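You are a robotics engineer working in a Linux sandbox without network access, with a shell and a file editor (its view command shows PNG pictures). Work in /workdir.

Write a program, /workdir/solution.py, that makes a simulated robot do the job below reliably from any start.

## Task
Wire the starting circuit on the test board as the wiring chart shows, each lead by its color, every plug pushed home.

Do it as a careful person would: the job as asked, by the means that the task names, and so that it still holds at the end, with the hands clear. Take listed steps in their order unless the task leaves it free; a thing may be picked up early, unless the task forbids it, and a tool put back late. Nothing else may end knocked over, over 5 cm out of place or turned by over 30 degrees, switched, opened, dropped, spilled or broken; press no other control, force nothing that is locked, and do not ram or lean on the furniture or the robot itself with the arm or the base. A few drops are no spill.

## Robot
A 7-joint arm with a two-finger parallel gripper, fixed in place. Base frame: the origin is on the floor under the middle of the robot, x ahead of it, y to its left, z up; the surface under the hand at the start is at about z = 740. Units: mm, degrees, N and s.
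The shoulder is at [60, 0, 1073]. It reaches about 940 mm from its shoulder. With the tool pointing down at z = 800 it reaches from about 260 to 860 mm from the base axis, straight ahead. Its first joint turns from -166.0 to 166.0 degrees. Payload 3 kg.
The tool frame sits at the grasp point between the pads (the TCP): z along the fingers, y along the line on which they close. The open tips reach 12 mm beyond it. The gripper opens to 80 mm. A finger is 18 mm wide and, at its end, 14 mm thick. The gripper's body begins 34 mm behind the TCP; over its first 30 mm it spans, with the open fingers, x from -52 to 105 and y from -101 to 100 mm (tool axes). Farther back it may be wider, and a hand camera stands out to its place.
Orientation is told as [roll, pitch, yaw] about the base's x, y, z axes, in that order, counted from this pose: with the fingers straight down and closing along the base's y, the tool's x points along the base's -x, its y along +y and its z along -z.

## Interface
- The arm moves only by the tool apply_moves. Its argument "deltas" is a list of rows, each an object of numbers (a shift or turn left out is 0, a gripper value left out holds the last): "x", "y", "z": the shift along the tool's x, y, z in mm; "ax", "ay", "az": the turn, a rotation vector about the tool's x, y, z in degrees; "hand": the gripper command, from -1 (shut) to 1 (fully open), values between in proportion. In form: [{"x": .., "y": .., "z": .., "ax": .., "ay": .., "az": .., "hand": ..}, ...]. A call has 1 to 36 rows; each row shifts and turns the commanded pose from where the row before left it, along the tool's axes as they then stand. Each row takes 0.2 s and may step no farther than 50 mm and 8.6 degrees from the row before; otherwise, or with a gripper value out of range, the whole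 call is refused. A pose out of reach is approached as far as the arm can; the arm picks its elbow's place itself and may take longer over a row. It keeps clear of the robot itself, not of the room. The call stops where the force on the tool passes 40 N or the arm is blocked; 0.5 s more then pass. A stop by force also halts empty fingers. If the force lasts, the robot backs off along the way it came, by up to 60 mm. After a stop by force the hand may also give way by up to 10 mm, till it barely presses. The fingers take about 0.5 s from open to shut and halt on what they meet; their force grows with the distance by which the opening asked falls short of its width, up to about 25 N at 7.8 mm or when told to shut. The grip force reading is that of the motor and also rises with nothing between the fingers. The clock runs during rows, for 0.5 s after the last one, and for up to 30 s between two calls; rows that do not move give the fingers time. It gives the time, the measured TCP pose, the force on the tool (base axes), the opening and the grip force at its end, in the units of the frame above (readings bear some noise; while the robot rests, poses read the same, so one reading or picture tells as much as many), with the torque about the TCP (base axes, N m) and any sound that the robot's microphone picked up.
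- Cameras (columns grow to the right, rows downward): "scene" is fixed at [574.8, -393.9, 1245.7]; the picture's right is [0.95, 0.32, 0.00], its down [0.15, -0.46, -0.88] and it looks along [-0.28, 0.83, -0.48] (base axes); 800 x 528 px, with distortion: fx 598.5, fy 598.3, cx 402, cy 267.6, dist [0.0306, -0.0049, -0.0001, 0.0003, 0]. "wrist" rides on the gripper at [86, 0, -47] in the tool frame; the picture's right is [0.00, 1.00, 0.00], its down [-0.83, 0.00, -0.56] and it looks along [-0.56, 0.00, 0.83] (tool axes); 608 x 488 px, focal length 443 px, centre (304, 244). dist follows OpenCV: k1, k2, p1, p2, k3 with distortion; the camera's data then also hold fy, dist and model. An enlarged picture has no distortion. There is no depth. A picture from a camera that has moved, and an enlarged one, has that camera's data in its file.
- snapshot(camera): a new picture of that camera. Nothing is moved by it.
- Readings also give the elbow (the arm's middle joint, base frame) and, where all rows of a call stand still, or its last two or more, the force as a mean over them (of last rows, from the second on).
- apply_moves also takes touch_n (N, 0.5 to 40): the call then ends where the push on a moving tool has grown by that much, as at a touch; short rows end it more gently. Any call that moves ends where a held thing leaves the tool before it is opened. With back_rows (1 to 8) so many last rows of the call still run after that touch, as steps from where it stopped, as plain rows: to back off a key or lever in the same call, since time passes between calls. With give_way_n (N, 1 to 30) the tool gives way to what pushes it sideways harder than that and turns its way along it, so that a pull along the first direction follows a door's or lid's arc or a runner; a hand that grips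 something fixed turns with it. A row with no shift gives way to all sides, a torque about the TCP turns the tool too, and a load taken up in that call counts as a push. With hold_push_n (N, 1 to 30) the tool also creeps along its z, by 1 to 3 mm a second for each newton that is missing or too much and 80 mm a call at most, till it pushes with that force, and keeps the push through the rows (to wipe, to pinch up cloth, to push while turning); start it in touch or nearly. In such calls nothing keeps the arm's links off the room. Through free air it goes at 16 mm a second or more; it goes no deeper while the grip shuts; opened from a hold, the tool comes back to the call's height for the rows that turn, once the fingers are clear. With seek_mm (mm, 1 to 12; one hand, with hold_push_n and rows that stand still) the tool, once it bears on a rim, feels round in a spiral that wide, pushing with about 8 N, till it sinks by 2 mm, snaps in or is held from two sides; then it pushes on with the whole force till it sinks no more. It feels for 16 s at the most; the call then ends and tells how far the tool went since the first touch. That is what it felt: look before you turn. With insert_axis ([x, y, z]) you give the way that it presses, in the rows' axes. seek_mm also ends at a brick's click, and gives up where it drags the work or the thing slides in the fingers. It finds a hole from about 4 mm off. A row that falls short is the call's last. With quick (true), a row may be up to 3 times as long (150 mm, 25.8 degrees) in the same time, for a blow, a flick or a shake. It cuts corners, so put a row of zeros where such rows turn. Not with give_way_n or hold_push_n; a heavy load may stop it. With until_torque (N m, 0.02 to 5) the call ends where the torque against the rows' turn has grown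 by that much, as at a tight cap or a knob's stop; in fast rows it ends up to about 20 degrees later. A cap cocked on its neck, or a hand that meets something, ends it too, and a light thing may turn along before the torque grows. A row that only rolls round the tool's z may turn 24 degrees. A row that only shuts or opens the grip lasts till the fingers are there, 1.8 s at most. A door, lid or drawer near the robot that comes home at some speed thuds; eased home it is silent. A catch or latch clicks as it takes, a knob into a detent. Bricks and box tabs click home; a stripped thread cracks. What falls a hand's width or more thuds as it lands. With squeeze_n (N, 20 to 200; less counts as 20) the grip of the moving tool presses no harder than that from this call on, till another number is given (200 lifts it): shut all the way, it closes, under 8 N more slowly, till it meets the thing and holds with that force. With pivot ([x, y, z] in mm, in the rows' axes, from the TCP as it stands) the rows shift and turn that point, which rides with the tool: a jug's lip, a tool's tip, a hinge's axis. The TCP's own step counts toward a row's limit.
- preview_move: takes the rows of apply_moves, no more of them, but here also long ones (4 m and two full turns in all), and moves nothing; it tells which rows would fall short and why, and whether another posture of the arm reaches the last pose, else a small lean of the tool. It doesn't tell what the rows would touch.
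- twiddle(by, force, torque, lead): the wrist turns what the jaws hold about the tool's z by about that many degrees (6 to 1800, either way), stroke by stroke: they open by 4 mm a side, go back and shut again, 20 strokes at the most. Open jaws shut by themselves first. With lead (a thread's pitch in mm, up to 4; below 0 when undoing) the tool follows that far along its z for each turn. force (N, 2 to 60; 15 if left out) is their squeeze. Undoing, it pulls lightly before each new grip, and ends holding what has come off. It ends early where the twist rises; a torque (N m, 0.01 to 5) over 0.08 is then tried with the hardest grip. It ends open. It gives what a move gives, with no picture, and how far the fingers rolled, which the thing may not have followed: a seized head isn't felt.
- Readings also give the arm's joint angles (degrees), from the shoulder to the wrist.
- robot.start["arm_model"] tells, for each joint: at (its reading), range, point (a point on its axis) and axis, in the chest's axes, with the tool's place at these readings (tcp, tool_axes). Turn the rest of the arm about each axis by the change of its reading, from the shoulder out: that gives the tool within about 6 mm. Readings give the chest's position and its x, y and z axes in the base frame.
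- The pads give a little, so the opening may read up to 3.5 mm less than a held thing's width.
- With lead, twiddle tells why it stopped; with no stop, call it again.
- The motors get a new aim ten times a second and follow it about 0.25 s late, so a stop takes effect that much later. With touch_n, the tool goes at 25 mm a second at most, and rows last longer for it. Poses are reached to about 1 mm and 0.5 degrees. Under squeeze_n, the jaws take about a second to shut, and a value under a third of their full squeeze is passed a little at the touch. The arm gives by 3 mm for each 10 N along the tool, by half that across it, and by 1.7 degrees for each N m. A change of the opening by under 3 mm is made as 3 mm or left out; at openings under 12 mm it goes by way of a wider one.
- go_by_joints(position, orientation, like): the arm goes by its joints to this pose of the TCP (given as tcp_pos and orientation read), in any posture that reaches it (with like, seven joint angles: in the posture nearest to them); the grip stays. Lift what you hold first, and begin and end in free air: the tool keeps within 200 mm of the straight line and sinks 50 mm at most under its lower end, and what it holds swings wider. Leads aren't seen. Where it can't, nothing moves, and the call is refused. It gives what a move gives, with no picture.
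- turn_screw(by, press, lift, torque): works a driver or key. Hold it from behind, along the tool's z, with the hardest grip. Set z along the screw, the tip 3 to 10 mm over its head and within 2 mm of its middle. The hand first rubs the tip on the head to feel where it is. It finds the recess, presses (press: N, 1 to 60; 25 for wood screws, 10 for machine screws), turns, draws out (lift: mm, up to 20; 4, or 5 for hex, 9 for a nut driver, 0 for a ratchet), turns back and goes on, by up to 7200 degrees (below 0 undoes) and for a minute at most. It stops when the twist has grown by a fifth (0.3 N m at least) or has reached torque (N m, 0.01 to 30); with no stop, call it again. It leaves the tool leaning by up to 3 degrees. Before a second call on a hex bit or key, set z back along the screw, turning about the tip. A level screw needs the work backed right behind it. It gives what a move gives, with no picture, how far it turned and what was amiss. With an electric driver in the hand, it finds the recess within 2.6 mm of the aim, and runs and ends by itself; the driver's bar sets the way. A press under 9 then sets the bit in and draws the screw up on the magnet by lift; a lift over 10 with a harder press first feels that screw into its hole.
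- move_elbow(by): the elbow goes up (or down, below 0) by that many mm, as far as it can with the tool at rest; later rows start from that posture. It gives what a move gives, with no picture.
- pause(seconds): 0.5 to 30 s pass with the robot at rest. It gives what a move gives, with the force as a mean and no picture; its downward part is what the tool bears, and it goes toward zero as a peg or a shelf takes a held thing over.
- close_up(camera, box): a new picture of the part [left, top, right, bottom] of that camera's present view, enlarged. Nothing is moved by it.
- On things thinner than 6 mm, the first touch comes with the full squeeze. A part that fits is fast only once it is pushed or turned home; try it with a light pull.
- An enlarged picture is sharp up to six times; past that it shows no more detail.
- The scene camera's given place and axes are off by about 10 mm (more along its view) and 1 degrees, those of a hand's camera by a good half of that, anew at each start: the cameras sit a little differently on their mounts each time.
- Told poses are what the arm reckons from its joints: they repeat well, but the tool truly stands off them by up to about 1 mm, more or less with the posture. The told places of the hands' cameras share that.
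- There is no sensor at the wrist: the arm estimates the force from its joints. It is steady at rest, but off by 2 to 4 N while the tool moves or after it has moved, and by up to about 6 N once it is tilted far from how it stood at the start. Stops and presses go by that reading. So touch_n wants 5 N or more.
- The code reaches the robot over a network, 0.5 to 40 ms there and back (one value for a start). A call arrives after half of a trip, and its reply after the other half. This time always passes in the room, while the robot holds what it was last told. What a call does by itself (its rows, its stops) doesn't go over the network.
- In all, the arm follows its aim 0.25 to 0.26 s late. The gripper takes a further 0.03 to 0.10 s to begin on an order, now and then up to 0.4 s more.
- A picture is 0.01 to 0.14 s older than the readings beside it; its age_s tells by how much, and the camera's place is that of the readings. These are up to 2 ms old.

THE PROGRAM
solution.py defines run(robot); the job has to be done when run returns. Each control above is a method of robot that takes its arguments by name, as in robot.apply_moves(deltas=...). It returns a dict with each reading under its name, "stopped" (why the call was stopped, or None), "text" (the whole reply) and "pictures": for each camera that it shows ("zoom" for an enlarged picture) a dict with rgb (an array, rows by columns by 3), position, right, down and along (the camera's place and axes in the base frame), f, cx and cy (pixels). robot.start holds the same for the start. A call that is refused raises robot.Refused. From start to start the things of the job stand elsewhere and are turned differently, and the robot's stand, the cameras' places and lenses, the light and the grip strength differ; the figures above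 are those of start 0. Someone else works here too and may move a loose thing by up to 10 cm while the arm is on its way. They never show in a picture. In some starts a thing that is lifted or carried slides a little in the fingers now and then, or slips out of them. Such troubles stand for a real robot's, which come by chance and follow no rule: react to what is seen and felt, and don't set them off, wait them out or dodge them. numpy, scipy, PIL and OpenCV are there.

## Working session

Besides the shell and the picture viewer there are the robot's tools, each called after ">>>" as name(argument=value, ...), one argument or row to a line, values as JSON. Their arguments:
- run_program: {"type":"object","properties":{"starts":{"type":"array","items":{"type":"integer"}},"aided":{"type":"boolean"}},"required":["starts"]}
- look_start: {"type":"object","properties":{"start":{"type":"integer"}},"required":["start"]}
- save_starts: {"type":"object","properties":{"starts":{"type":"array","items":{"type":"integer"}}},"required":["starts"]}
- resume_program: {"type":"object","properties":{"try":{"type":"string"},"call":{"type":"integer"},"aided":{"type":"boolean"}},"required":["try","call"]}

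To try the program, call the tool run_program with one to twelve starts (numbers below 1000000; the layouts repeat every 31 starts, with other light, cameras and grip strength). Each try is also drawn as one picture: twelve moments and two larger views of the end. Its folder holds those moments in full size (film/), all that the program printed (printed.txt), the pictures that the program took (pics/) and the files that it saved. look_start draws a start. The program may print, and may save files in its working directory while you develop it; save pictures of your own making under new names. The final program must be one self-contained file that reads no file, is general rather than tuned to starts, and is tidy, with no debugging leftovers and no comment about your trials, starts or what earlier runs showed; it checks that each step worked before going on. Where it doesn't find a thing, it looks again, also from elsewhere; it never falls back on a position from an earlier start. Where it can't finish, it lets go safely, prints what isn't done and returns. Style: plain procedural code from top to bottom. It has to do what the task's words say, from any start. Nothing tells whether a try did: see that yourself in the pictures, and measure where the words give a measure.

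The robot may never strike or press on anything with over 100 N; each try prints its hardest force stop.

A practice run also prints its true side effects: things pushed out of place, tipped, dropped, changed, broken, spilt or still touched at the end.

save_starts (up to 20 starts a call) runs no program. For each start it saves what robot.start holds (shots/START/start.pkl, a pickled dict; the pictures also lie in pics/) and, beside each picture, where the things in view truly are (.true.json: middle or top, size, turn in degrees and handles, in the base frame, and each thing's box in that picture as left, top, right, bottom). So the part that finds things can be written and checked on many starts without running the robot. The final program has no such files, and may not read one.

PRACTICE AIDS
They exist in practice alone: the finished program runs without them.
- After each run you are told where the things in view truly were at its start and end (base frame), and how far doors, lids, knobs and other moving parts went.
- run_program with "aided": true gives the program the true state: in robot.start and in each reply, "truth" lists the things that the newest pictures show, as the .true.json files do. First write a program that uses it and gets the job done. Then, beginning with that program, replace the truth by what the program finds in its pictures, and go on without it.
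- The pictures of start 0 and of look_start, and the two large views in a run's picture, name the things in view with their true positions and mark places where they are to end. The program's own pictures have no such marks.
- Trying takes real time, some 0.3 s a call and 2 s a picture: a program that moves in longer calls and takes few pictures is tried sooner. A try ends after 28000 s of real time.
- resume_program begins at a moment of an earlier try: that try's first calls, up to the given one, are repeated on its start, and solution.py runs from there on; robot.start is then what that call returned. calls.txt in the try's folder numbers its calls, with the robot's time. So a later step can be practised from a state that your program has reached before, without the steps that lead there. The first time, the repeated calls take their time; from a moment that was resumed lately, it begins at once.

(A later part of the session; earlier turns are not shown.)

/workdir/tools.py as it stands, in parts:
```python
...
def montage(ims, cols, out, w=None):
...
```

```bash
cd /workdir; for d in $(ls -d runs/* | tail -6); do echo $d; grep -v -E "^   (mv|pic)" $d/log.txt | cut -c1-150; done; grep mv $(ls -d runs/* | tail -6 | head -1)/log.txt | cut -c1-170
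```

```text
runs/012_start1
board 0.78 [320.0, -335.0, 740.0, -135.0]
rings 9 0.1 [322.02, -334.22, 748.53, -134.98] [0.01, -0.01, 2.54, 0.43, 0.45, 0.0]
rings 7 0.09 [319.54, -333.82, 748.96, -134.97] [-1.11, -0.46, 2.31, 0.69, 0.38, -0.02]
rings 4 0.14 [317.7, -333.56, 739.32, -135.45] [-2.55, -2.48, 11.85, 0.61, 0.43, 0.47]
rings 7 0.32 [318.11, -334.09, 741.06, -135.05] [-2.08, -1.73, 10.28, 0.62, 0.35, 0.08]
rings 6 0.3 [318.17, -334.07, 740.83, -135.12] [-1.9, -2.18, 10.5, 0.54, 0.34, 0.14]
rings 5 0.3 [318.16, -334.08, 740.85, -135.05] [-2.26, -2.31, 10.45, 0.51, 0.39, 0.07]
chart 0.9399999976158142 [514.52, -564.79, 740.85, -151.05]
runs/012_start12
board 0.8 [455.0, 95.0, 740.0, -90.0]
rings 9 0.06 [457.93, 92.87, 738.56, -89.94] [0.0, -0.0, -0.52, 0.08, -0.21, 0.0]
rings 9 0.05 [460.78, 89.71, 738.84, -90.01] [-3.42, 1.39, -0.76, -0.04, -0.26, 0.06]
rings 3 0.07 [461.22, 90.29, 742.58, -89.89] [-2.69, 2.04, -4.53, -0.02, -0.29, -0.07]
rings 3 0.1 [461.05, 90.14, 741.55, -90.01] [-2.73, 1.95, -3.56, -0.01, -0.3, 0.05]
rings 6 0.11 [461.03, 90.12, 741.66, -89.98] [-2.74, 2.04, -3.63, 0.01, -0.31, 0.03]
rings 4 0.12 [461.05, 90.11, 741.8, -89.86] [-3.36, 2.02, -3.77, 0.0, -0.21, -0.1]
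chart 0.800000011920929 [751.15, 50.82, 741.8, -101.86]
runs/012_start13
board 0.79 [610.0, -60.0, 740.0, -87.0]
rings 10 0.08 [608.31, -60.97, 742.72, -90.01] [-0.0, -0.0, 0.96, -0.07, 0.11, 0.0]
rings 9 0.09 [610.54, -60.54, 742.52, -89.95] [0.66, 1.19, 1.15, -0.23, 0.11, -0.05]
rings 8 0.16 [610.72, -60.67, 742.32, -89.78] [0.48, 0.93, 1.51, -0.3, 0.13, -0.22]
rings 6 0.17 [610.62, -60.46, 742.07, -90.18] [1.71, 0.83, 1.75, -0.29, -0.03, 0.15]
rings 6 0.18 [610.63, -60.46, 742.02, -90.06] [1.1, 0.72, 1.8, -0.31, 0.07, 0.04]
chart 0.8299999833106995 [918.68, -4.76, 742.02, -74.06]
runs/012_start24
board 0.8 [405.0, 390.0, 740.0, -45.0]
rings 10 0.07 [404.93, 390.66, 730.06, -45.0] [-0.0, 0.02, -2.8, 0.52, -0.02, -0.0]
rings 8 0.06 [403.45, 387.25, 730.61, -44.89] [-0.94, -3.0, -3.39, 0.58, -0.09, -0.11]
rings 2 0.06 [403.26, 388.8, 738.48, -44.93] [0.78, -1.74, -11.23, 0.62, -0.17, -0.07]
rings 8 0.1 [402.8, 389.24, 740.15, -45.14] [0.76, -2.56, -12.89, 0.49, -0.07, 0.15]
rings 7 0.25 [403.13, 389.14, 740.5, -44.78] [-0.26, -2.39, -13.32, 0.48, 0.03, -0.2]
rings 7 0.25 [403.09, 389.17, 740.54, -44.89] [0.25, -2.67, -13.3, 0.43, -0.04, -0.11]
chart 0.8700000047683716 [634.71, 542.37, 740.54, -60.89]
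runs/012_start25
board 0.77 [400.0, 320.0, 740.0, -45.0]
rings 7 0.08 [405.04, 316.31, 742.84, -45.06] [-0.0, -0.0, 1.0, 0.34, -0.25, -0.0]
rings 7 0.11 [404.22, 320.0, 742.35, -44.82] [3.79, 1.02, 1.53, 0.23, -0.32, -0.25]
rings 4 0.11 [404.2, 320.15, 743.11, -44.88] [4.25, 1.2, 0.82, 0.24, -0.37, -0.19]
rings 6 0.13 [403.96, 319.71, 740.8, -45.26] [4.59, 0.54, 3.07, 0.2, -0.45, 0.19]
rings 7 0.16 [404.08, 319.67, 740.88, -45.14] [4.3, 0.37, 2.98, 0.15, -0.42, 0.07]
rings 4 0.19 [404.09, 319.67, 740.98, -45.03] [3.69, 0.33, 2.87, 0.14, -0.32, -0.03]
chart 0.8899999856948853 [667.2, 458.14, 740.98, -59.03]
runs/012_start7
board 0.8 [455.0, -105.0, 740.0, -90.0]
rings 7 0.07 [455.74, -107.91, 742.37, -90.15] [0.0, -0.0, 0.84, 0.5, -0.08, -0.0]
rings 9 0.15 [462.94, -110.71, 741.35, -89.62] [2.35, 8.87, 1.53, 0.73, -0.65, -0.51]
rings 4 0.22 [461.53, -110.88, 736.07, -90.28] [1.04, 7.55, 6.76, 0.72, -0.53, 0.17]
rings 10 0.31 [462.68, -109.63, 742.74, -90.08] [0.07, 6.53, 0.68, 0.43, -0.13, 0.02]
rings 6 0.31 [462.64, -109.76, 742.97, -89.94] [-0.09, 6.75, 0.26, 0.45, -0.14, -0.15]
rings 2 0.31 [462.63, -109.75, 742.96, -89.98] [0.04, 6.61, 0.33, 0.43, -0.15, -0.11]
chart 0.9100000262260437 [722.62, -77.64, 742.96, -99.98]
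   mv t=4.7 n=3 [356.0, -329.6, 1120.5] sw 43 tilt -0 F [-0.6, 0.6, -0.3] w 80.0 [10, -33, -50, 132, -26, 73, -26]  
   mv t=7.8 n=1 [314.5, -362.8, 1122.2] sw 0 tilt 34 F [-1.0, 0.1, 0.9] w 80.0 [-41, 2, -13, 106, -2, 106, -5]  
   mv t=11.7 n=1 [23.5, 15.7, 382.3] sw 0 tilt 34 F [-1.1, 0.3, 1.0] w 80.0 [-41, 2, -13, 106, -2, 106, -5]  
   mv t=12.6 n=2 [1.1, 44.8, 340.3] sw 0 tilt 34 F [-0.6, 1.2, 0.2] w 80.0 [-39, 8, -12, 105, -1, 101, -5]  
   mv t=13.5 n=2 [0.1, 43.7, 298.2] sw -0 tilt 34 F [-0.5, 1.2, -0.4] w 80.0 [-39, 10, -12, 109, -1, 95, -5]  
   mv t=14.6 n=2 [2.2, 42.9, 331.2] sw -0 tilt 34 F [1.0, 2.6, -1.0] w 80.0 [-39, 8, -12, 106, -1, 100, -5]  
   mv t=17.6 n=12 [-76.0, -1.1, 332.2] sw -81 tilt 20 F [-1.0, 0.4, 0.0] w 80.0 [-40, -18, -9, 136, 17, 70, 62]  
   mv t=18.7 n=3 [-75.6, -1.9, 251.8] sw -81 tilt 20 F [-0.9, 0.5, -0.3] w 80.0 [-39, -12, -9, 143, 20, 58, 58]  
   mv t=19.9 n=3 [-77.0, 0.4, 332.2] sw -81 tilt 20 F [0.4, 0.7, -1.0] w 80.0 [-39, -19, -9, 137, 17, 70, 63]  
   mv t=23.4 n=15 [40.5, 78.0, 330.3] sw 25 tilt 45 F [1.4, 2.1, -0.1] w 80.0 [-37, 20, -13, 92, -14, 110, -26]  
   mv t=24.6 n=3 [42.1, 76.9, 235.1] sw 26 tilt 45 F [1.2, 2.6, 0.5] w 80.0 [-40, 24, -10, 100, -14, 98, -22]  
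   mv t=26.1 n=3 [39.9, 78.6, 341.3] sw 26 tilt 45 F [1.3, 2.1, 0.0] w 80.0 [-39, 19, -11, 92, -15, 110, -26]  
   mv t=29.2 n=13 [153.3, -14.0, 340.3] sw 102 tilt -10 F [0.7, 1.9, 0.4] w 80.0 [-41, -18, -32, 133, 0, 65, -108]  
   mv t=30.5 n=4 [155.9, -15.8, 207.9] sw 102 tilt -10 F [-0.7, -0.5, -1.4] w 80.0 [-38, -4, -37, 142, 9, 46, -118]  
   mv t=32.0 n=4 [154.5, -17.8, 338.9] sw 102 tilt -10 F [1.5, 1.2, 0.6] w 80.0 [-42, -18, -31, 133, 0, 65, -108]  
   mv t=35.3 n=14 [16.6, 80.8, 339.2] sw 171 tilt -0 F [1.5, 2.6, 1.1] w 80.0 [-24, -9, -28, 126, -4, 62, -173]  
   mv t=36.4 n=3 [17.1, 81.1, 247.2] sw 172 tilt 0 F [-0.1, 1.7, -0.1] w 80.0 [-23, -1, -30, 133, -1, 48, -176]  
   mv t=37.7 n=3 [16.5, 80.8, 339.1] sw 172 tilt 0 F [-0.2, 0.8, -0.1] w 80.0 [-23, -9, -29, 126, -5, 61, -173]  
   mv t=39.8 n=8 [2.5, 36.8, 339.3] sw 118 tilt -5 F [-0.6, 1.4, -0.2] w 80.0 [-28, -15, -24, 132, -2, 65, -122]  
   mv t=41.1 n=4 [1.1, 36.5, 214.5] sw 119 tilt -5 F [0.8, 1.4, 0.1] w 80.0 [-26, -4, -27, 141, 3, 45, -128]  
   mv t=42.7 n=4 [1.4, 36.9, 340.6] sw 119 tilt -5 F [1.0, 1.0, 0.3] w 80.0 [-29, -15, -23, 132, -2, 65, -123]  
   mv t=47.0 n=19 [17.7, 56.6, 513.4] sw -0 tilt 2 F [1.0, 2.0, 1.1] w 80.0 [-42, -13, -10, 105, -2, 90, -3]  
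   mv t=47.7 n=1 [16.8, 57.3, 514.7] sw 0 tilt 2 F [-0.4, 1.9, 0.0] w 80.0 [-42, -12, -10, 105, -2, 90, -4]  
   mv t=50.9 n=1 [16.9, 57.3, 514.4] sw 0 tilt 2 F [-0.4, 1.9, -0.3] w 80.0 [-42, -12, -10, 105, -2, 90, -4]  
   mv t=54.0 n=12 [-355.7, 34.8, 361.5] sw -0 tilt 34 F [0.9, 0.4, 0.7] w 80.0 [-21, 23, 12, 82, -4, 111, 2]  
   mv t=54.7 n=1 [-355.0, 35.2, 363.0] sw -0 tilt 34 F [2.4, 3.1, -0.5] w 80.0 [-21, 22, 12, 82, -4, 110, 2]  
   mv t=55.4 n=1 [-355.1, 35.1, 362.9] sw 0 tilt 34 F [2.3, 2.3, -0.2] w 80.0 [-21, 22, 12, 82, -4, 110, 2]  
   mv t=60.1 n=21 [355.6, 35.9, 365.1] sw -0 tilt 34 F [-0.1, 1.0, 0.4] w 80.0 [-73, 42, -24, 52, 9, 122, -12]  
   mv t=60.8 n=1 [355.8, 35.8, 362.5] sw -0 tilt 34 F [0.2, 0.7, -0.3] w 80.0 [-73, 42, -24, 53, 9, 121, -12]  
```

```bash
cd /workdir && ls && wc -l src/*.py && cat src/10_head.py src/15_dbg.py src/20_geom.py src/30_board.py
```

```text
ba0.py
base.py
exp.py
kin0.py
kin1.py
last.py
ortho0.py
pics
runs
shots
solution.py
src
start0
t_board.py
tmp
tools.py
   48 src/10_head.py
   13 src/15_dbg.py
   77 src/20_geom.py
   52 src/30_board.py
  231 src/40_arm.py
  110 src/45_calib.py
   20 src/90_run.py
  551 total
"""Wires the starting circuit on the test board.

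Each plug is taken from the bench with the hand leaning over its cable, turned
upright, and pushed into its socket until it snaps.  Units: mm, degrees, N.

Board frame: origin on the bench under the middle of the board, u along the
board (left to right on the chart), v toward the chart, z up.
The hand's attitude is a heading (where its camera side points) and a tilt
about the closing line (above 0: camera side raised).
"""
import cv2
import numpy as np
from scipy.optimize import least_squares, minimize
from scipy.spatial.transform import Rotation

# The circuit as the chart gives it: colour and the two sockets.
CHART = {
    "black": ("SOLENOID GND", "BATTERY -"),
    "yellow": ("BLADE IN", "BRAKE OUT"),
    "red": ("KEY B", "BATTERY +"),
    "green": ("BLADE OUT", "SOLENOID COIL"),
    "white": ("BRAKE IN", "KEY S"),
}

# The board: socket mouths, and solid parts as (u0, u1, v0, v1, top).
SOCKETS = {
    "KEY B": (-133, -45, 42), "KEY S": (-91, -45, 42),
    "BLADE IN": (-21, -45, 42), "BLADE OUT": (21, -45, 42),
    "BRAKE IN": (91, -45, 42), "BRAKE OUT": (133, -45, 42),
    "BATTERY +": (-116, 45, 64), "BATTERY -": (-74, 45, 64),
    "SOLENOID COIL": (54, 45, 48), "SOLENOID GND": (96, 45, 48),
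}
PLATE = (-170, 170, -90, 90, 12)
DARK_BLOCKS = [(-142, -47, 23, 70, 64), (36, 115, 25, 68, 48), (-37, 37, -64, -21, 42)]
GREY_BLOCKS = [(-149, -75, -64, -21, 42), (75, 149, -64, -21, 42)]
FITTINGS = [(115, 149, 28, 63, 47), (149, 162, 33, 58, 35), (-122, -102, -93, -64, 38),
            (-13, 13, -86, -64, 40), (103, 121, -85, -64, 36)]
BENCH_Z = 740.0

# The chart's face: its width, and (v, z) of its foot and top in its own frame.
CHART_WIDTH = 420.0
CHART_FACE = ((-96, 0), (55, 263))

CRUISE = 220.0  # height of the TCP over the bench at which the empty hand travels

UP = np.array([0.0, 0.0, 1.0])
TOOL_DOWN = np.diag([-1.0, 1.0, -1.0])

import pickle, time  # DBG
DBG = {"n": 0, "log": open("log.txt", "w")}  # DBG
def dbg(*a):  # DBG
    print(*[np.round(x, 2).tolist() if isinstance(x, (np.ndarray, float, np.floating)) else x for x in a], file=DBG["log"], flush=True)  # DBG
def dbg_move(job, rows, options):  # DBG
    r = job["reading"]; p, h, t = tool_state(job)  # DBG
    dbg("   mv t=%.1f n=%d" % (r["t"], len(rows)), np.round(to_board(job["board"], p) if "board" in job else p, 1), "sw %.0f tilt %.0f" % (swing_of(p, h), t), "F", r["force"], "w", r["grip_width"], np.round(r["joint angles"]).astype(int).tolist(), r.get("heard", ""), (r["stopped"] or "")[:90])  # DBG
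def dbg_picture(job, picture):  # DBG
    DBG["n"] += 1  # DBG
    truth = None  # DBG
    pickle.dump(dict(pic={k: v for k, v in picture.items() if k != "rgb"}, reading={k: v for k, v in job["reading"].items() if k != "pictures"}, job={k: v for k, v in job.items() if k in ("board", "mount", "chart", "seated", "grey")}), open("v%03d.pkl" % DBG["n"], "wb"))  # DBG
    cv2.imwrite("v%03d.png" % DBG["n"], picture["rgb"][..., ::-1])  # DBG
    dbg("   pic", DBG["n"])  # DBG

# ---------------------------------------------------------------- geometry

def toward(angle):
    return np.array([np.cos(np.radians(angle)), np.sin(np.radians(angle)), 0.0])


def bearing(vector):
    return np.degrees(np.arctan2(vector[1], vector[0]))


def wrap(angle, middle=0.0):
    return (angle - middle + 180.0) % 360.0 - 180.0 + middle


def spin(angle):
    return np.column_stack([toward(angle), toward(angle + 90), UP])


def turned(rotation_vector):
    return cv2.Rodrigues(np.radians(np.asarray(rotation_vector, float)))[0]


def attitude(heading, tilt):
    sin, cos = np.sin(np.radians(tilt)), np.cos(np.radians(tilt))
    x, z = cos * toward(heading) + sin * UP, sin * toward(heading) - cos * UP
    return np.column_stack([x, np.cross(z, x), z])


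def from_board(board, points):
    """board is (x, y, z, yaw) of the board frame."""
    return np.asarray(points, float) @ spin(board[3]).T + board[:3]


def to_board(board, points):
    return (np.asarray(points, float) - board[:3]) @ spin(board[3])


def camera_of(picture, mount=np.zeros(6)):
    """Place and axes of a picture's camera, corrected by a shift and a turn of its mount."""
    axes = np.column_stack([picture["right"], picture["down"], picture["along"]])
    return np.asarray(picture["position"]) + axes @ mount[:3], axes @ turned(mount[3:])


def project(view, points):
    """Pixel indices (column, row) of base-frame points; far off the picture if behind it."""
    local = (np.asarray(points, float) - view["eye"]) @ view["axes"]
    x, y = (local[..., k] / np.maximum(local[..., 2], 1.0) for k in (0, 1))
    if "dist" in view:
        k1, k2, p1, p2, k3 = view["dist"]
        rr = np.minimum(x * x + y * y, 2.0)
        gain = 1 + rr * (k1 + rr * (k2 + rr * k3))
        x, y = (x * gain + 2 * p1 * x * y + p2 * (rr + 2 * x * x),
                y * gain + 2 * p2 * x * y + p1 * (rr + 2 * y * y))
    return np.stack([view["f"] * x + view["cx"], view.get("fy", view["f"]) * y + view["cy"]], -1) - 0.5


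def make_view(picture, mount=np.zeros(6)):
    eye, axes = camera_of(picture, mount)
    return dict(picture, eye=eye, axes=axes)


def sample(image, pixels, outside=0.0):
    pixels = np.clip(pixels, -1e4, 1e4).astype(np.float32)
    return cv2.remap(image, pixels, None, cv2.INTER_LINEAR, borderValue=(outside,) * 4)


def level_grid(middle, half, cell):
    """Square grid of level points; columns run along x and rows along y."""
    steps = np.arange(-round(half / cell), round(half / cell) + 1) * cell
    x, y = np.meshgrid(steps, steps)
    return np.stack([x, y, np.zeros_like(x)], -1) + middle


def ramp(value, zero, one):
    return np.clip((value - zero) / (one - zero), 0.0, 1.0)


# ---------------------------------------------------------------- finding the board

def log_colours(view):
    return np.log(view["rgb"].astype(np.float32) + 8.0)


def box_points(box, inset, pitch):
    u, v = np.meshgrid(np.arange(box[0] + inset, box[1] - inset + 1, pitch),
                       np.arange(box[2] + inset, box[3] - inset + 1, pitch))
    return np.column_stack([u.ravel(), v.ravel(), np.full(u.size, box[4])]).astype(float)


def inside(box, points, margin=0.0):
    return ((points[..., 0] > box[0] - margin) & (points[..., 0] < box[1] + margin)
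            & (points[..., 1] > box[2] - margin) & (points[..., 1] < box[3] + margin))


def search_board(view):
    """Best match of the board's pattern of dark blocks, pale plate and wood: (score, board)."""
    logs = cv2.GaussianBlur(log_colours(view), (0, 0), 1.0)
    warmth, light = logs[..., 0] - logs[..., 2], logs.mean(2)
    wooden = warmth > np.percentile(warmth, 55)
    grey = ramp(warmth - np.median(warmth[wooden]), -0.25, -0.45)
    light = light - np.median(light[wooden])
    plate = box_points(PLATE, 6, 8)
    for box in DARK_BLOCKS + GREY_BLOCKS + FITTINGS:
        plate = plate[~inside(box, plate, 10)]
    rim = box_points((-195, 195, -115, 115, 6), 0, 10)
    groups = [(box_points(box, 5, 6), grey * ramp(light, -0.1, -0.35), 0.12) for box in DARK_BLOCKS]
    groups += [(box_points(box, 5, 6), grey * ramp(light, 0.45, 0.25), 0.08) for box in GREY_BLOCKS]
    groups += [(plate, grey * ramp(light, -0.05, 0.15), 0.26), (rim[~inside(PLATE, rim, 8)], 1 - grey, 0.22)]
    cell, reach = 5.0, 48
    grid = level_grid(BENCH_Z * UP, 1000, cell)
    maps = [sample(image.astype(np.float32), project(view, grid + points[0, 2] * UP)) for points, image, _ in groups]
    facing, distance = bearing(grid.transpose(2, 0, 1)).T.T - 90, np.hypot(grid[..., 0], grid[..., 1])
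    best = (0.0, None)
    for yaw in range(-180, 180, 3):
        allowed = (np.abs(wrap(facing - yaw)) < 60) & (distance > 300) & (distance < 800) & (maps[0] + maps[-1] + maps[-2] > 0)
        if not allowed.any():
            continue
        total = 0.0
        for (points, _, weight), image in zip(groups, maps):
            kernel = np.zeros((2 * reach + 1, 2 * reach + 1), np.float32)
            cells = np.rint(points @ spin(yaw).T / cell).astype(int) + reach
            np.add.at(kernel, (cells[:, 1], cells[:, 0]), weight / len(points))
            total = total + cv2.filter2D(image, -1, kernel, borderType=cv2.BORDER_CONSTANT)
        top = np.unravel_index(np.argmax(total * allowed), total.shape)
        if total[top] > best[0]:
            best = (float(total[top]), np.append(grid[top], yaw))
    return best
```

```bash
cd /workdir && cat src/40_arm.py src/45_calib.py src/90_run.py tools.py last.py
```

```text
# ---------------------------------------------------------------- the arm and its clearance

def arm_frames(arm, joints):
    """TCP, tool axes, and a point and the direction of each joint's axis."""
    turn, shift, points, axes = np.eye(3), np.array(arm["chest"], float), [], []
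    for point, axis, angle in zip(arm["point"], arm["axis"], joints - arm["at"]):
        points.append(turn @ point + shift)
        axes.append(turn @ axis)
        turn = turn @ turned(axis * angle)
        shift = points[-1] - turn @ point
    return turn @ arm["tcp"] + shift, turn @ arm["tool_axes"].T, np.array(points), np.array(axes)


def swing_of(position, heading):
    """Heading counted from the way back to the robot, in the turn that the last joint allows."""
    return wrap(heading - bearing(position) - 180.0, 45.0)


def posture(arm, position, heading, tilt):
    """Joint angles for a pose, elbow up, and how far they stay from limits and a straight wrist."""
    low, high = arm["range"].T
    joints = np.array([bearing(position), 10, 0, 130, 0, 55, -swing_of(position, heading)])
    for share in np.minimum(np.arange(1, 17) / 8, 1.0):
        tcp, axes, points, directions = arm_frames(arm, joints)
        miss = np.append((position - tcp) / 300, cv2.Rodrigues(attitude(heading, tilt * share) @ axes.T)[0])
        jacobian = np.vstack([np.cross(directions, tcp - points).T / 300, directions.T])
        inverse = jacobian.T @ np.linalg.inv(jacobian @ jacobian.T + 1e-3 * np.eye(6))
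        relax = -0.1 * ((2 * joints - low - high) / (high - low)) ** 5
        step = inverse @ miss + (np.eye(7) - inverse @ jacobian) @ relax
        joints = np.clip(joints + np.degrees(step) * min(1.0, 0.5 / np.abs(step).max()), low, high)
    if np.linalg.norm(arm_frames(arm, joints)[0] - position) > 3:
        return joints, -1.0
    return joints, min((joints - low).min(), (high - joints).min(), joints[5] - 5, joints[3] - 25)


def prism(outline, y0, y1, pitch=7.0):
    """Points on a solid of the hand: an outline in the tool's x-z plane, drawn along y."""
    outline = np.array(outline, float)
    edge = np.vstack([np.linspace(a, b, int(np.linalg.norm(b - a) / pitch) + 1, endpoint=False)
                      for a, b in zip(outline, np.roll(outline, -1, 0))])
    return np.array([(x, y, z) for y in np.linspace(y0, y1, int((y1 - y0) / pitch) + 2) for x, z in edge])


HAND = np.vstack([
    prism([(-20, -34), (20, -34), (30, -100), (-30, -100)], -102, 102),
    prism([(-52, -46), (-30, -46), (-30, -86), (-52, -86)], -18, 18),
    prism([(96, -50), (115, -75), (92, -90), (74, -65)], -15, 15),
    prism([(80, -72), (88, -84), (30, -108), (28, -94)], -7, 7),
    prism([(-36, -100), (36, -100), (36, -168), (-36, -168)], -94, 105, 12),
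    prism([(-48, -108), (48, -108), (50, -285), (-50, -285)], -45, 45, 14)])


def finger_points(opening):
    inner = opening / 2
    finger = np.vstack([prism([(-9, 12), (9, 12), (9, -8), (-9, -8)], inner, inner + 14, 4),
                        prism([(-10, -22), (10, -22), (10, -34), (-10, -34)], inner + 13, inner + 27, 5)])
    return np.vstack([finger, finger * [1, -1, 1]])


def board_solid(board, box):
    """A box of the board frame as a solid: (middle, axes, half sizes)."""
    middle = from_board(board, [(box[0] + box[1]) / 2, (box[2] + box[3]) / 2, box[4] / 2])
    return middle, spin(board[3]), np.array([box[1] - box[0], box[3] - box[2], box[4]]) / 2


def chart_solid(chart):
    foot, top = np.array(CHART_FACE, float)
    slope = np.append(0.0, top - foot) / np.linalg.norm(top - foot)
    axes = spin(chart[3]) @ np.column_stack([[1, 0, 0], np.cross(slope, [1, 0, 0]), slope])
    middle = from_board(chart, np.append(0.0, (foot + top) / 2)) + 10 * axes[:, 1]
    return middle, axes, np.array([CHART_WIDTH / 2 + 8, 18, np.linalg.norm(top - foot) / 2 + 8])


def distance_to(solids, points):
    """Distance of each point from the nearest solid, below 0 inside one."""
    nearest = np.full(len(points), np.inf)
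    for middle, axes, half in solids:
        over = np.abs((points - middle) @ axes) - half
        nearest = np.minimum(nearest, np.linalg.norm(np.maximum(over, 0), axis=1) + np.minimum(over.max(1), 0))
    return nearest


def fixed_solids(job):
    boxes = [PLATE] + DARK_BLOCKS + GREY_BLOCKS + FITTINGS
    for u, v, z in (SOCKETS[name] for name in job["seated"]):
        boxes.append((u - 7, u + 7, v - 7, v + 7, z + 27))
        boxes.append((u - 3, u + 3, v - 3, v + 3, z + 40))
    return [board_solid(job["board"], box) for box in boxes] + [chart_solid(job["chart"])]


def room_at(job, solids, position, heading, tilt, opening):
    """Clearance of the fingers, clearance of the hand and arm, and the joints' margin at a pose."""
    axes = attitude(heading, tilt)
    joints, margin = posture(job["arm"], position, heading, tilt)
    points = arm_frames(job["arm"], joints)[2]
    forearm = np.linspace(points[4], points[3], 8)
    links = min(distance_to(solids, forearm).min(), forearm[:, 2].min() - job["board"][2]) - 80
    hand = distance_to(solids, HAND @ axes.T + position).min()
    return distance_to(solids, finger_points(opening) @ axes.T + position).min(), min(hand, links), margin


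# ---------------------------------------------------------------- moving

def tool_pose(job):
    reading = job["reading"]
    return (np.array(reading["tcp_pos"], float),
            Rotation.from_euler("xyz", reading["orientation"], degrees=True).as_matrix() @ TOOL_DOWN)


def tool_state(job):
    """The present position, heading and tilt."""
    position, axes = tool_pose(job)
    return position, bearing(axes[:, 1]) + 90, np.degrees(np.arctan2(axes[2, 0], -axes[2, 2]))


def rows_through(position, axes, poses):
    rows = []
    for next_position, next_axes in poses:
        shift = axes.T @ (next_position - position)
        turn = Rotation.from_matrix(axes.T @ next_axes).as_rotvec(degrees=True)
        rows.append(dict(zip(("x", "y", "z", "ax", "ay", "az"), map(float, [*shift, *turn]))))
        position, axes = next_position, next_axes
    return rows


def path_through(state, goals, step):
    """States, a row apart, from state through the goals; the heading keeps within the last joint's turn."""
    path = []
    for goal in goals:
        start = np.array([*state[0], swing_of(*state[:2]), state[2]])
        change = np.array([*goal[0], swing_of(*goal[:2]), goal[2]]) - start
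        sweep = abs(change[3] + wrap(bearing(goal[0]) - bearing(state[0])))
        count = int(max(np.linalg.norm(change[:3]) / step, np.hypot(sweep, change[4]) / 6.5)) + 1
        for point in start + np.outer(np.arange(1, count + 1) / count, change):
            path.append((point[:3], point[3] + bearing(point) + 180, point[4]))
        state = goal
    return path


def send(job, rows, **options):
    """Runs rows and notes what was heard; True if all of them ran."""
    for first in range(0, len(rows), 36):
        job["reading"] = job["robot"].apply_moves(deltas=rows[first:first + 36], **options)
        job["heard"] += " " + str(job["reading"].get("heard", ""))
        dbg_move(job, rows[first:first + 36], options)  # DBG
        if job["reading"]["stopped"]:
            return False
    return True


def rows_to(job, goals, step=35.0):
    path = path_through(tool_state(job), goals, step)
    return rows_through(*tool_pose(job), [(p, attitude(heading, tilt)) for p, heading, tilt in path])


def move(job, *goals, step=35.0, opening=None, **options):
    """Moves through goals, each (position, heading, tilt); True on arrival."""
    rows = rows_to(job, goals, step)
    if opening is not None:
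        rows[0]["hand"] = opening / 40.0 - 1.0
    return send(job, rows, **options) and np.linalg.norm(tool_pose(job)[0] - goals[-1][0]) < 8


def shift(job, vector, step=35.0, **options):
    """Shifts the commanded pose, whatever load the tool bears."""
    count = int(np.linalg.norm(vector) / step) + 1
    row = dict(zip("xyz", map(float, tool_pose(job)[1].T @ vector / count)))
    return send(job, [row] * count, **options)


def set_grip(job, opening):
    send(job, [{"hand": opening / 40.0 - 1.0}])
    return job["reading"]["grip_width"]


def in_reach(job, goals):
    rows = rows_to(job, goals, 45.0)
    return "would fall short" not in job["robot"].preview_move(deltas=rows[:36])


def travel(job, goal, opening=None):
    """Takes the empty hand to goal: up, across above the leads and the chart, and down."""
    position, heading, tilt = tool_state(job)
    near = np.linalg.norm((goal[0] - position)[:2]) < 25 and abs(wrap(goal[1] - heading)) < 15 and abs(goal[2] - tilt) < 15
    if near:
        return move(job, goal, opening=opening)
    height = BENCH_Z + (CRUISE if "chart" in job else 340)
    while True:
        start = (np.append(position[:2], max(position[2], height)), heading, tilt)
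        end = (np.append(goal[0][:2], max(goal[0][2], height)), *goal[1:])
        if height >= BENCH_Z + 340 or all(
                distance_to([chart_solid(job["chart"])], HAND @ attitude(h, t).T + p).min() > 25
                for p, h, t in path_through(start, [end], 35.0)):
            break
        height += 40
    if not move(job, start):
        return False
    if not move(job, end, opening=opening) and not reset_posture(job, end):
        return False
    return move(job, goal)


def reset_posture(job, goal):
    """Goes by the joints to the elbow-up posture of a pose high over the bench."""
    position = np.append(goal[0][:2], max(goal[0][2], BENCH_Z + 380))
    shift(job, UP * max(0.0, BENCH_Z + 380 - tool_pose(job)[0][2]))
    angles = Rotation.from_matrix(attitude(*goal[1:]) @ TOOL_DOWN).as_euler("xyz", degrees=True)
    try:
        job["reading"] = job["robot"].go_by_joints(position=position.tolist(), orientation=angles.tolist(),
                                                   like=posture(job["arm"], position, *goal[1:])[0].tolist())
    except job["robot"].Refused:
        return False
    return not job["reading"]["stopped"] and move(job, goal)


def photograph(job, box=None):
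    """A view of the wrist camera, enlarged if a box is given."""
    if box is None:
        picture = job["robot"].snapshot(camera="wrist")["pictures"]["wrist"]
    else:
        picture = job["robot"].close_up(camera="wrist", box=[int(edge) for edge in box])["pictures"]["zoom"]
    dbg_picture(job, picture)  # DBG
    return make_view(picture, job["mount"])


def viewpoint(job, target, distance, swing=0.0, tilt=34.0):
    """The goal at which the wrist camera looks at target from that distance."""
    heading = bearing(target) + 180 + swing
    return target - attitude(heading, tilt) @ (job["eye"] + distance * job["gaze"]), heading, tilt


# ---------------------------------------------------------------- measuring the board

def ring_response(view, middle, half, cell=0.25):
    """How well a socket's brass ring fits at each point of a level grid round middle."""
    logs = log_colours(view)
    grid = level_grid(middle, half + 9, cell)
    patch = sample(logs[..., 0] - logs[..., 2], project(view, grid), np.nan)
    if np.isnan(patch).any():
        return None
    patch = ramp(patch - np.percentile(patch, 30), 0.05, 0.6).astype(np.float32)
    radius = np.linalg.norm(level_grid(np.zeros(3), 9, cell), axis=2)
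    ring, rest = (radius > 4.0) & (radius < 6.25), (radius < 3.6) | (radius > 6.6) & (radius < 8.0)
    return cv2.matchTemplate(patch, (ring / ring.sum() - rest / rest.sum()).astype(np.float32), cv2.TM_CCORR)


def find_ring(view, middle, half):
    """The pixel of the ring's middle, if one shows within half of where it is expected."""
    cell = 0.25
    response = ring_response(view, middle, half, cell)
    if response is None or response.max() < 0.4:
        return None
    row, column = np.unravel_index(response.argmax(), response.shape)
    if min(row, column) == 0 or max(row, column) == len(response) - 1:
        return None
    weight = np.maximum(response - 0.9 * response.max(), 0)
    return project(view, np.tensordot(weight, level_grid(middle, half, cell), 2) / weight.sum())


def fit_board(job, sightings):
    """Fits the board's pose and the wrist camera's mount to ring sightings (view, socket, pixel)."""
    def misses(values):
        rows = [(project(make_view(view, values[4:]), from_board(values[:4], SOCKETS[name])) - pixel)
                * np.linalg.norm(view["eye"] - job["board"][:3]) / view["f"] / 0.4 for view, name, pixel in sightings]
        return np.concatenate(rows + [values[4:7] / 6, values[7:] / 0.8, [(values[2] - BENCH_Z) / 10]])

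    fit = least_squares(misses, np.append(job["board"], job["mount"]), loss="soft_l1", x_scale=[1, 1, 1, .3, 1, 1, 1, .2, .2, .2])
    job["board"], job["mount"] = fit.x[:4], fit.x[4:]
    return 0.4 * np.percentile(np.abs(fit.fun[:-7]), 80)


def locate_board(job):
    """Finds the board roughly, in the scene camera or else by sweeping the bench with the wrist camera."""
    robot = job["robot"]
    score, board = search_board(make_view(robot.snapshot(camera="scene")["pictures"]["scene"]))
    first = bearing(tool_pose(job)[0])
    targets = [board[:3]] if score > 0.55 else []
    targets += [520 * toward(first + turn) + BENCH_Z * UP for turn in (0, 35, -35, 70, -70)]
    for target in targets:
        goal = viewpoint(job, target, 470)
        if not (reset_posture(job, goal) or travel(job, goal)):
            continue
        score, board = search_board(photograph(job))
        dbg("board", score, board)  # DBG
        if score > 0.6:
            job["board"] = board
            if measure_board(job):
                return True
    return False


def measure_board(job):
    """Sights the sockets from several sides, which fixes both the board and the camera's mount."""
    sightings = []
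    for u, distance, swing, tilt in ((0, 340, 0, 34), (-70, 290, -80, 20), (70, 290, 30, 45),
                                     (60, 270, 90, -10), (0, 300, 170, 0), (-70, 270, 110, -5)):
        if not travel(job, viewpoint(job, from_board(job["board"], [u, 0, 45]), distance, swing, tilt)):
            continue
        view = photograph(job)
        for half in (13, 4):
            seen = [(view, name, find_ring(make_view(view, job["mount"]), from_board(job["board"], place), half))
                    for name, place in SOCKETS.items()]
            seen = [sighting for sighting in seen if sighting[2] is not None]
            if len(sightings + seen) < 4:
                return False
            error = fit_board(job, sightings + seen)
        sightings += seen
        dbg("rings", len(seen), error, job["board"], job["mount"])  # DBG
    return len(sightings) >= 20 and error < 1.0


def locate_chart(job):
    """Finds the chart, which stands behind the board and which the hand has to keep off."""
    across, up = (g.ravel() for g in np.meshgrid(np.linspace(-1, 1, 15), np.linspace(0, 1, 9)))
    rim = (np.abs(across) == 1) | (up == 0) | (up == 1)
    foot, top = np.array(CHART_FACE, float)

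    def face(grow):
        share = up[rim] + (2 * up[rim] - 1) * grow / np.linalg.norm(top - foot)
        return np.column_stack([across[rim] * (CHART_WIDTH / 2 + grow), foot + np.outer(share, top - foot)])

    for u in (30, -60, 120):
        if not travel(job, viewpoint(job, from_board(job["board"], [u, 270, 90]), 560, 0, 2)):
            continue
        view = photograph(job)
        logs = log_colours(view)
        warmth = logs[..., 0] - logs[..., 2]
        paper = ramp(warmth - np.percentile(warmth, 75), -0.25, -0.45) * ramp(logs.mean(2) - np.median(logs), -0.3, 0.0)
        paper = cv2.GaussianBlur(paper.astype(np.float32), (0, 0), 2.0)
        charts = np.array([np.append(from_board(job["board"], [a, b, 0]), job["board"][3] + c)
                           for a in range(-200, 201, 8) for b in range(200, 421, 6) for c in range(-30, 31, 2)])
        inner, outer = (sample(paper, project(view, np.array([from_board(chart, points) for chart in charts]).reshape(51 * 37, -1, 3)), np.nan)
                        .reshape(len(charts), -1) for points in (face(-6), face(6)))
        scores = np.nan_to_num(inner - outer).mean(1)
        dbg("chart", scores.max(), charts[scores.argmax()])  # DBG
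        if scores.max() > 0.3:
            job["chart"] = charts[scores.argmax()]
            return True
    return False


# ---------------------------------------------------------------- the job

def new_job(robot):
    start = robot.start
    job = {"robot": robot, "reading": start, "heard": "", "mount": np.zeros(6), "seated": {}}
    job["arm"] = {key: np.array(value) for key, value in start["arm_model"].items()}
    job["arm"]["chest"] = start["chest position"]
    position, axes = tool_pose(job)
    wrist = start["pictures"]["wrist"]
    job["eye"], job["gaze"] = axes.T @ (wrist["position"] - position), axes.T @ wrist["along"]
    return job


def run(robot):
    job = new_job(robot)
    print(locate_board(job), locate_chart(job))
    for u in (-330, 330):
        travel(job, viewpoint(job, from_board(job["board"], [u, 0, 0]), 450))
        photograph(job)
import cv2, numpy as np, pickle, json, glob, sys
def montage(ims, cols, out, w=None):
    if w: ims=[cv2.resize(i,(w,int(i.shape[0]*w/i.shape[1])),interpolation=cv2.INTER_AREA) for i in ims]
    H=max(i.shape[0] for i in ims); W=max(i.shape[1] for i in ims)
    rows=(len(ims)+cols-1)//cols
    M=np.zeros((rows*H,cols*W,3),np.uint8)
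    for k,i in enumerate(ims):
        if i.ndim==2: i=cv2.cvtColor(i,cv2.COLOR_GRAY2BGR)
        M[k//cols*H:k//cols*H+i.shape[0],k%cols*W:k%cols*W+i.shape[1]]=i
    cv2.imwrite(out,M)
from tools import *
d=sorted(glob.glob('runs/*'),key=lambda s:int(s.split('/')[1].split('_')[0]))[-1]
fs=sorted(glob.glob(d+'/pics/*.png'))[2:]
a=sys.argv[1:]
if len(a)>2: fs=eval('fs'+a[2]) if a[2].startswith('[') and ':' in a[2] else [fs[i] for i in eval(a[2])]
print(d,[f.split('/')[-1][:-4] for f in fs])
montage([cv2.imread(f) for f in fs],int(a[0]),'tmp/m1.png',w=int(a[1]))
```

```bash
cd /workdir && python3 -c "
from tools import *
ims=[]
for s in (1,7,12):
    fs=sorted(glob.glob(f'runs/012_start{s}/v*.png'))[-2:]
    ims+=[cv2.imread(f) for f in fs]
montage(ims,2,'tmp/m1.png')
"; ls runs/012_start1 runs/012_start1/pics; cat shots/1/pics/*wrist*.true.json | head -c 2500
```

```text
runs/012_start1:
calls.txt
film
film.png
log.txt
pics
printed.txt
solution.py
v001.pkl
v001.png
v002.pkl
v002.png
v003.pkl
v003.png
v004.pkl
v004.png
v005.pkl
v005.png
v006.pkl
v006.png
v007.pkl
v007.png
v008.pkl
v008.png
v009.pkl
v009.png
v010.pkl
v010.png

runs/012_start1/pics:
000_scene.json
000_scene.png
000_wrist.json
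000_wrist.png
001_scene.json
001_scene.png
006_wrist.json
006_wrist.png
011_wrist.json
011_wrist.png
016_wrist.json
016_wrist.png
021_wrist.json
021_wrist.png
026_wrist.json
026_wrist.png
031_wrist.json
031_wrist.png
035_wrist.json
035_wrist.png
041_wrist.json
041_wrist.png
046_wrist.json
046_wrist.png
051_wrist.json
051_wrist.png
{"time_s": 0.0, "things": [{"name": "red jumper lead", "centre": [425.0, -129.0, 743.0], "corners": [[370.0, -44.0, 746.0], [339.0, -75.0, 746.0], [471.0, -197.0, 742.0], [494.0, -174.0, 742.0]], "top_z": 746.0, "box": [451, 93, 608, 240]}, {"name": "red bullet plug", "centre": [351.0, -25.0, 746.0], "size": [12.0, 12.0, 41.0], "yaw": -135.0, "tilt": 90, "foot_top_z": [740.0, 752.0]}, {"name": "red bullet plug", "centre": [320.0, -56.0, 746.0], "size": [12.0, 12.0, 41.0], "yaw": -135.0, "tilt": 90, "foot_top_z": [740.0, 752.0]}, {"name": "white jumper lead", "centre": [159.0, -682.0, 743.0], "corners": [[88.0, -611.0, 746.0], [189.0, -761.0, 742.0], [217.0, -737.0, 742.0], [125.0, -587.0, 746.0]], "top_z": 746.0}, {"name": "white bullet plug", "centre": [110.0, -564.0, 746.0], "size": [12.0, 12.0, 41.0], "yaw": -147.0, "tilt": 90, "foot_top_z": [740.0, 752.0]}, {"name": "white bullet plug", "centre": [73.0, -588.0, 746.0], "size": [12.0, 12.0, 41.0], "yaw": -147.0, "tilt": 90, "foot_top_z": [740.0, 752.0]}, {"name": "yellow jumper lead", "centre": [389.0, -221.0, 787.0], "corners": [[317.0, -173.0, 746.0], [412.0, -288.0, 809.0], [454.0, -252.0, 806.0], [350.0, -144.0, 746.0]], "top_z": 810.0, "box": [362, 23, 560, 242]}, {"name": "yellow bullet plug", "centre": [332.0, -123.0, 746.0], "size": [12.0, 12.0, 41.0], "yaw": -139.0, "tilt": 90, "foot_top_z": [740.0, 752.0], "box": [556, 34, 608, 79]}, {"name": "yellow bullet plug", "centre": [299.0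, -152.0, 746.0], "size": [12.0, 12.0, 41.0], "yaw": -139.0, "tilt": 90, "foot_top_z": [740.0, 752.0], "box": [529, 0, 582, 29]}, {"name": "green jumper lead", "centre": [789.0, -41.0, 743.0], "corners": [[694.0, -8.0, 746.0], [689.0, -51.0, 746.0], [869.0, -68.0, 742.0], [869.0, -31.0, 742.0]], "top_z": 746.0, "box": [489, 384, 582, 470]}, {"name": "green bullet plug", "centre": [667.0, -4.0, 746.0], "size": [12.0, 12.0, 41.0], "yaw": -97.0, "tilt": 90, "foot_top_z": [740.0, 752.0], "box": [579, 356, 604, 388]}, {"name": "green bullet plug", "centre": [662.0, -48.0, 746.0], "size": [12.0, 12.0, 41.0], "yaw": -97.0, "tilt": 90, "foot_top_z": [740.0, 752.0], "box": [542, 353, 565, 386]}, {"name": "black jumper lead", "centre": [82.0, -471.0, 743.0], "corners": [[33.0, -383.0, 746.0], [88.0, -555.0, 742.0], [122.0, -540.0, 742.0], [76.0, -371.0, 746.0]], "top_z": 746.0}, {"name": "black bullet plug", "centre": [68.0, -344.0, 746.0], "size": [12.0, 12.0, 41.0], "yaw": -164.0, "tilt": 90, "foot_top_z": [740.0, 752.0]}, {"
```

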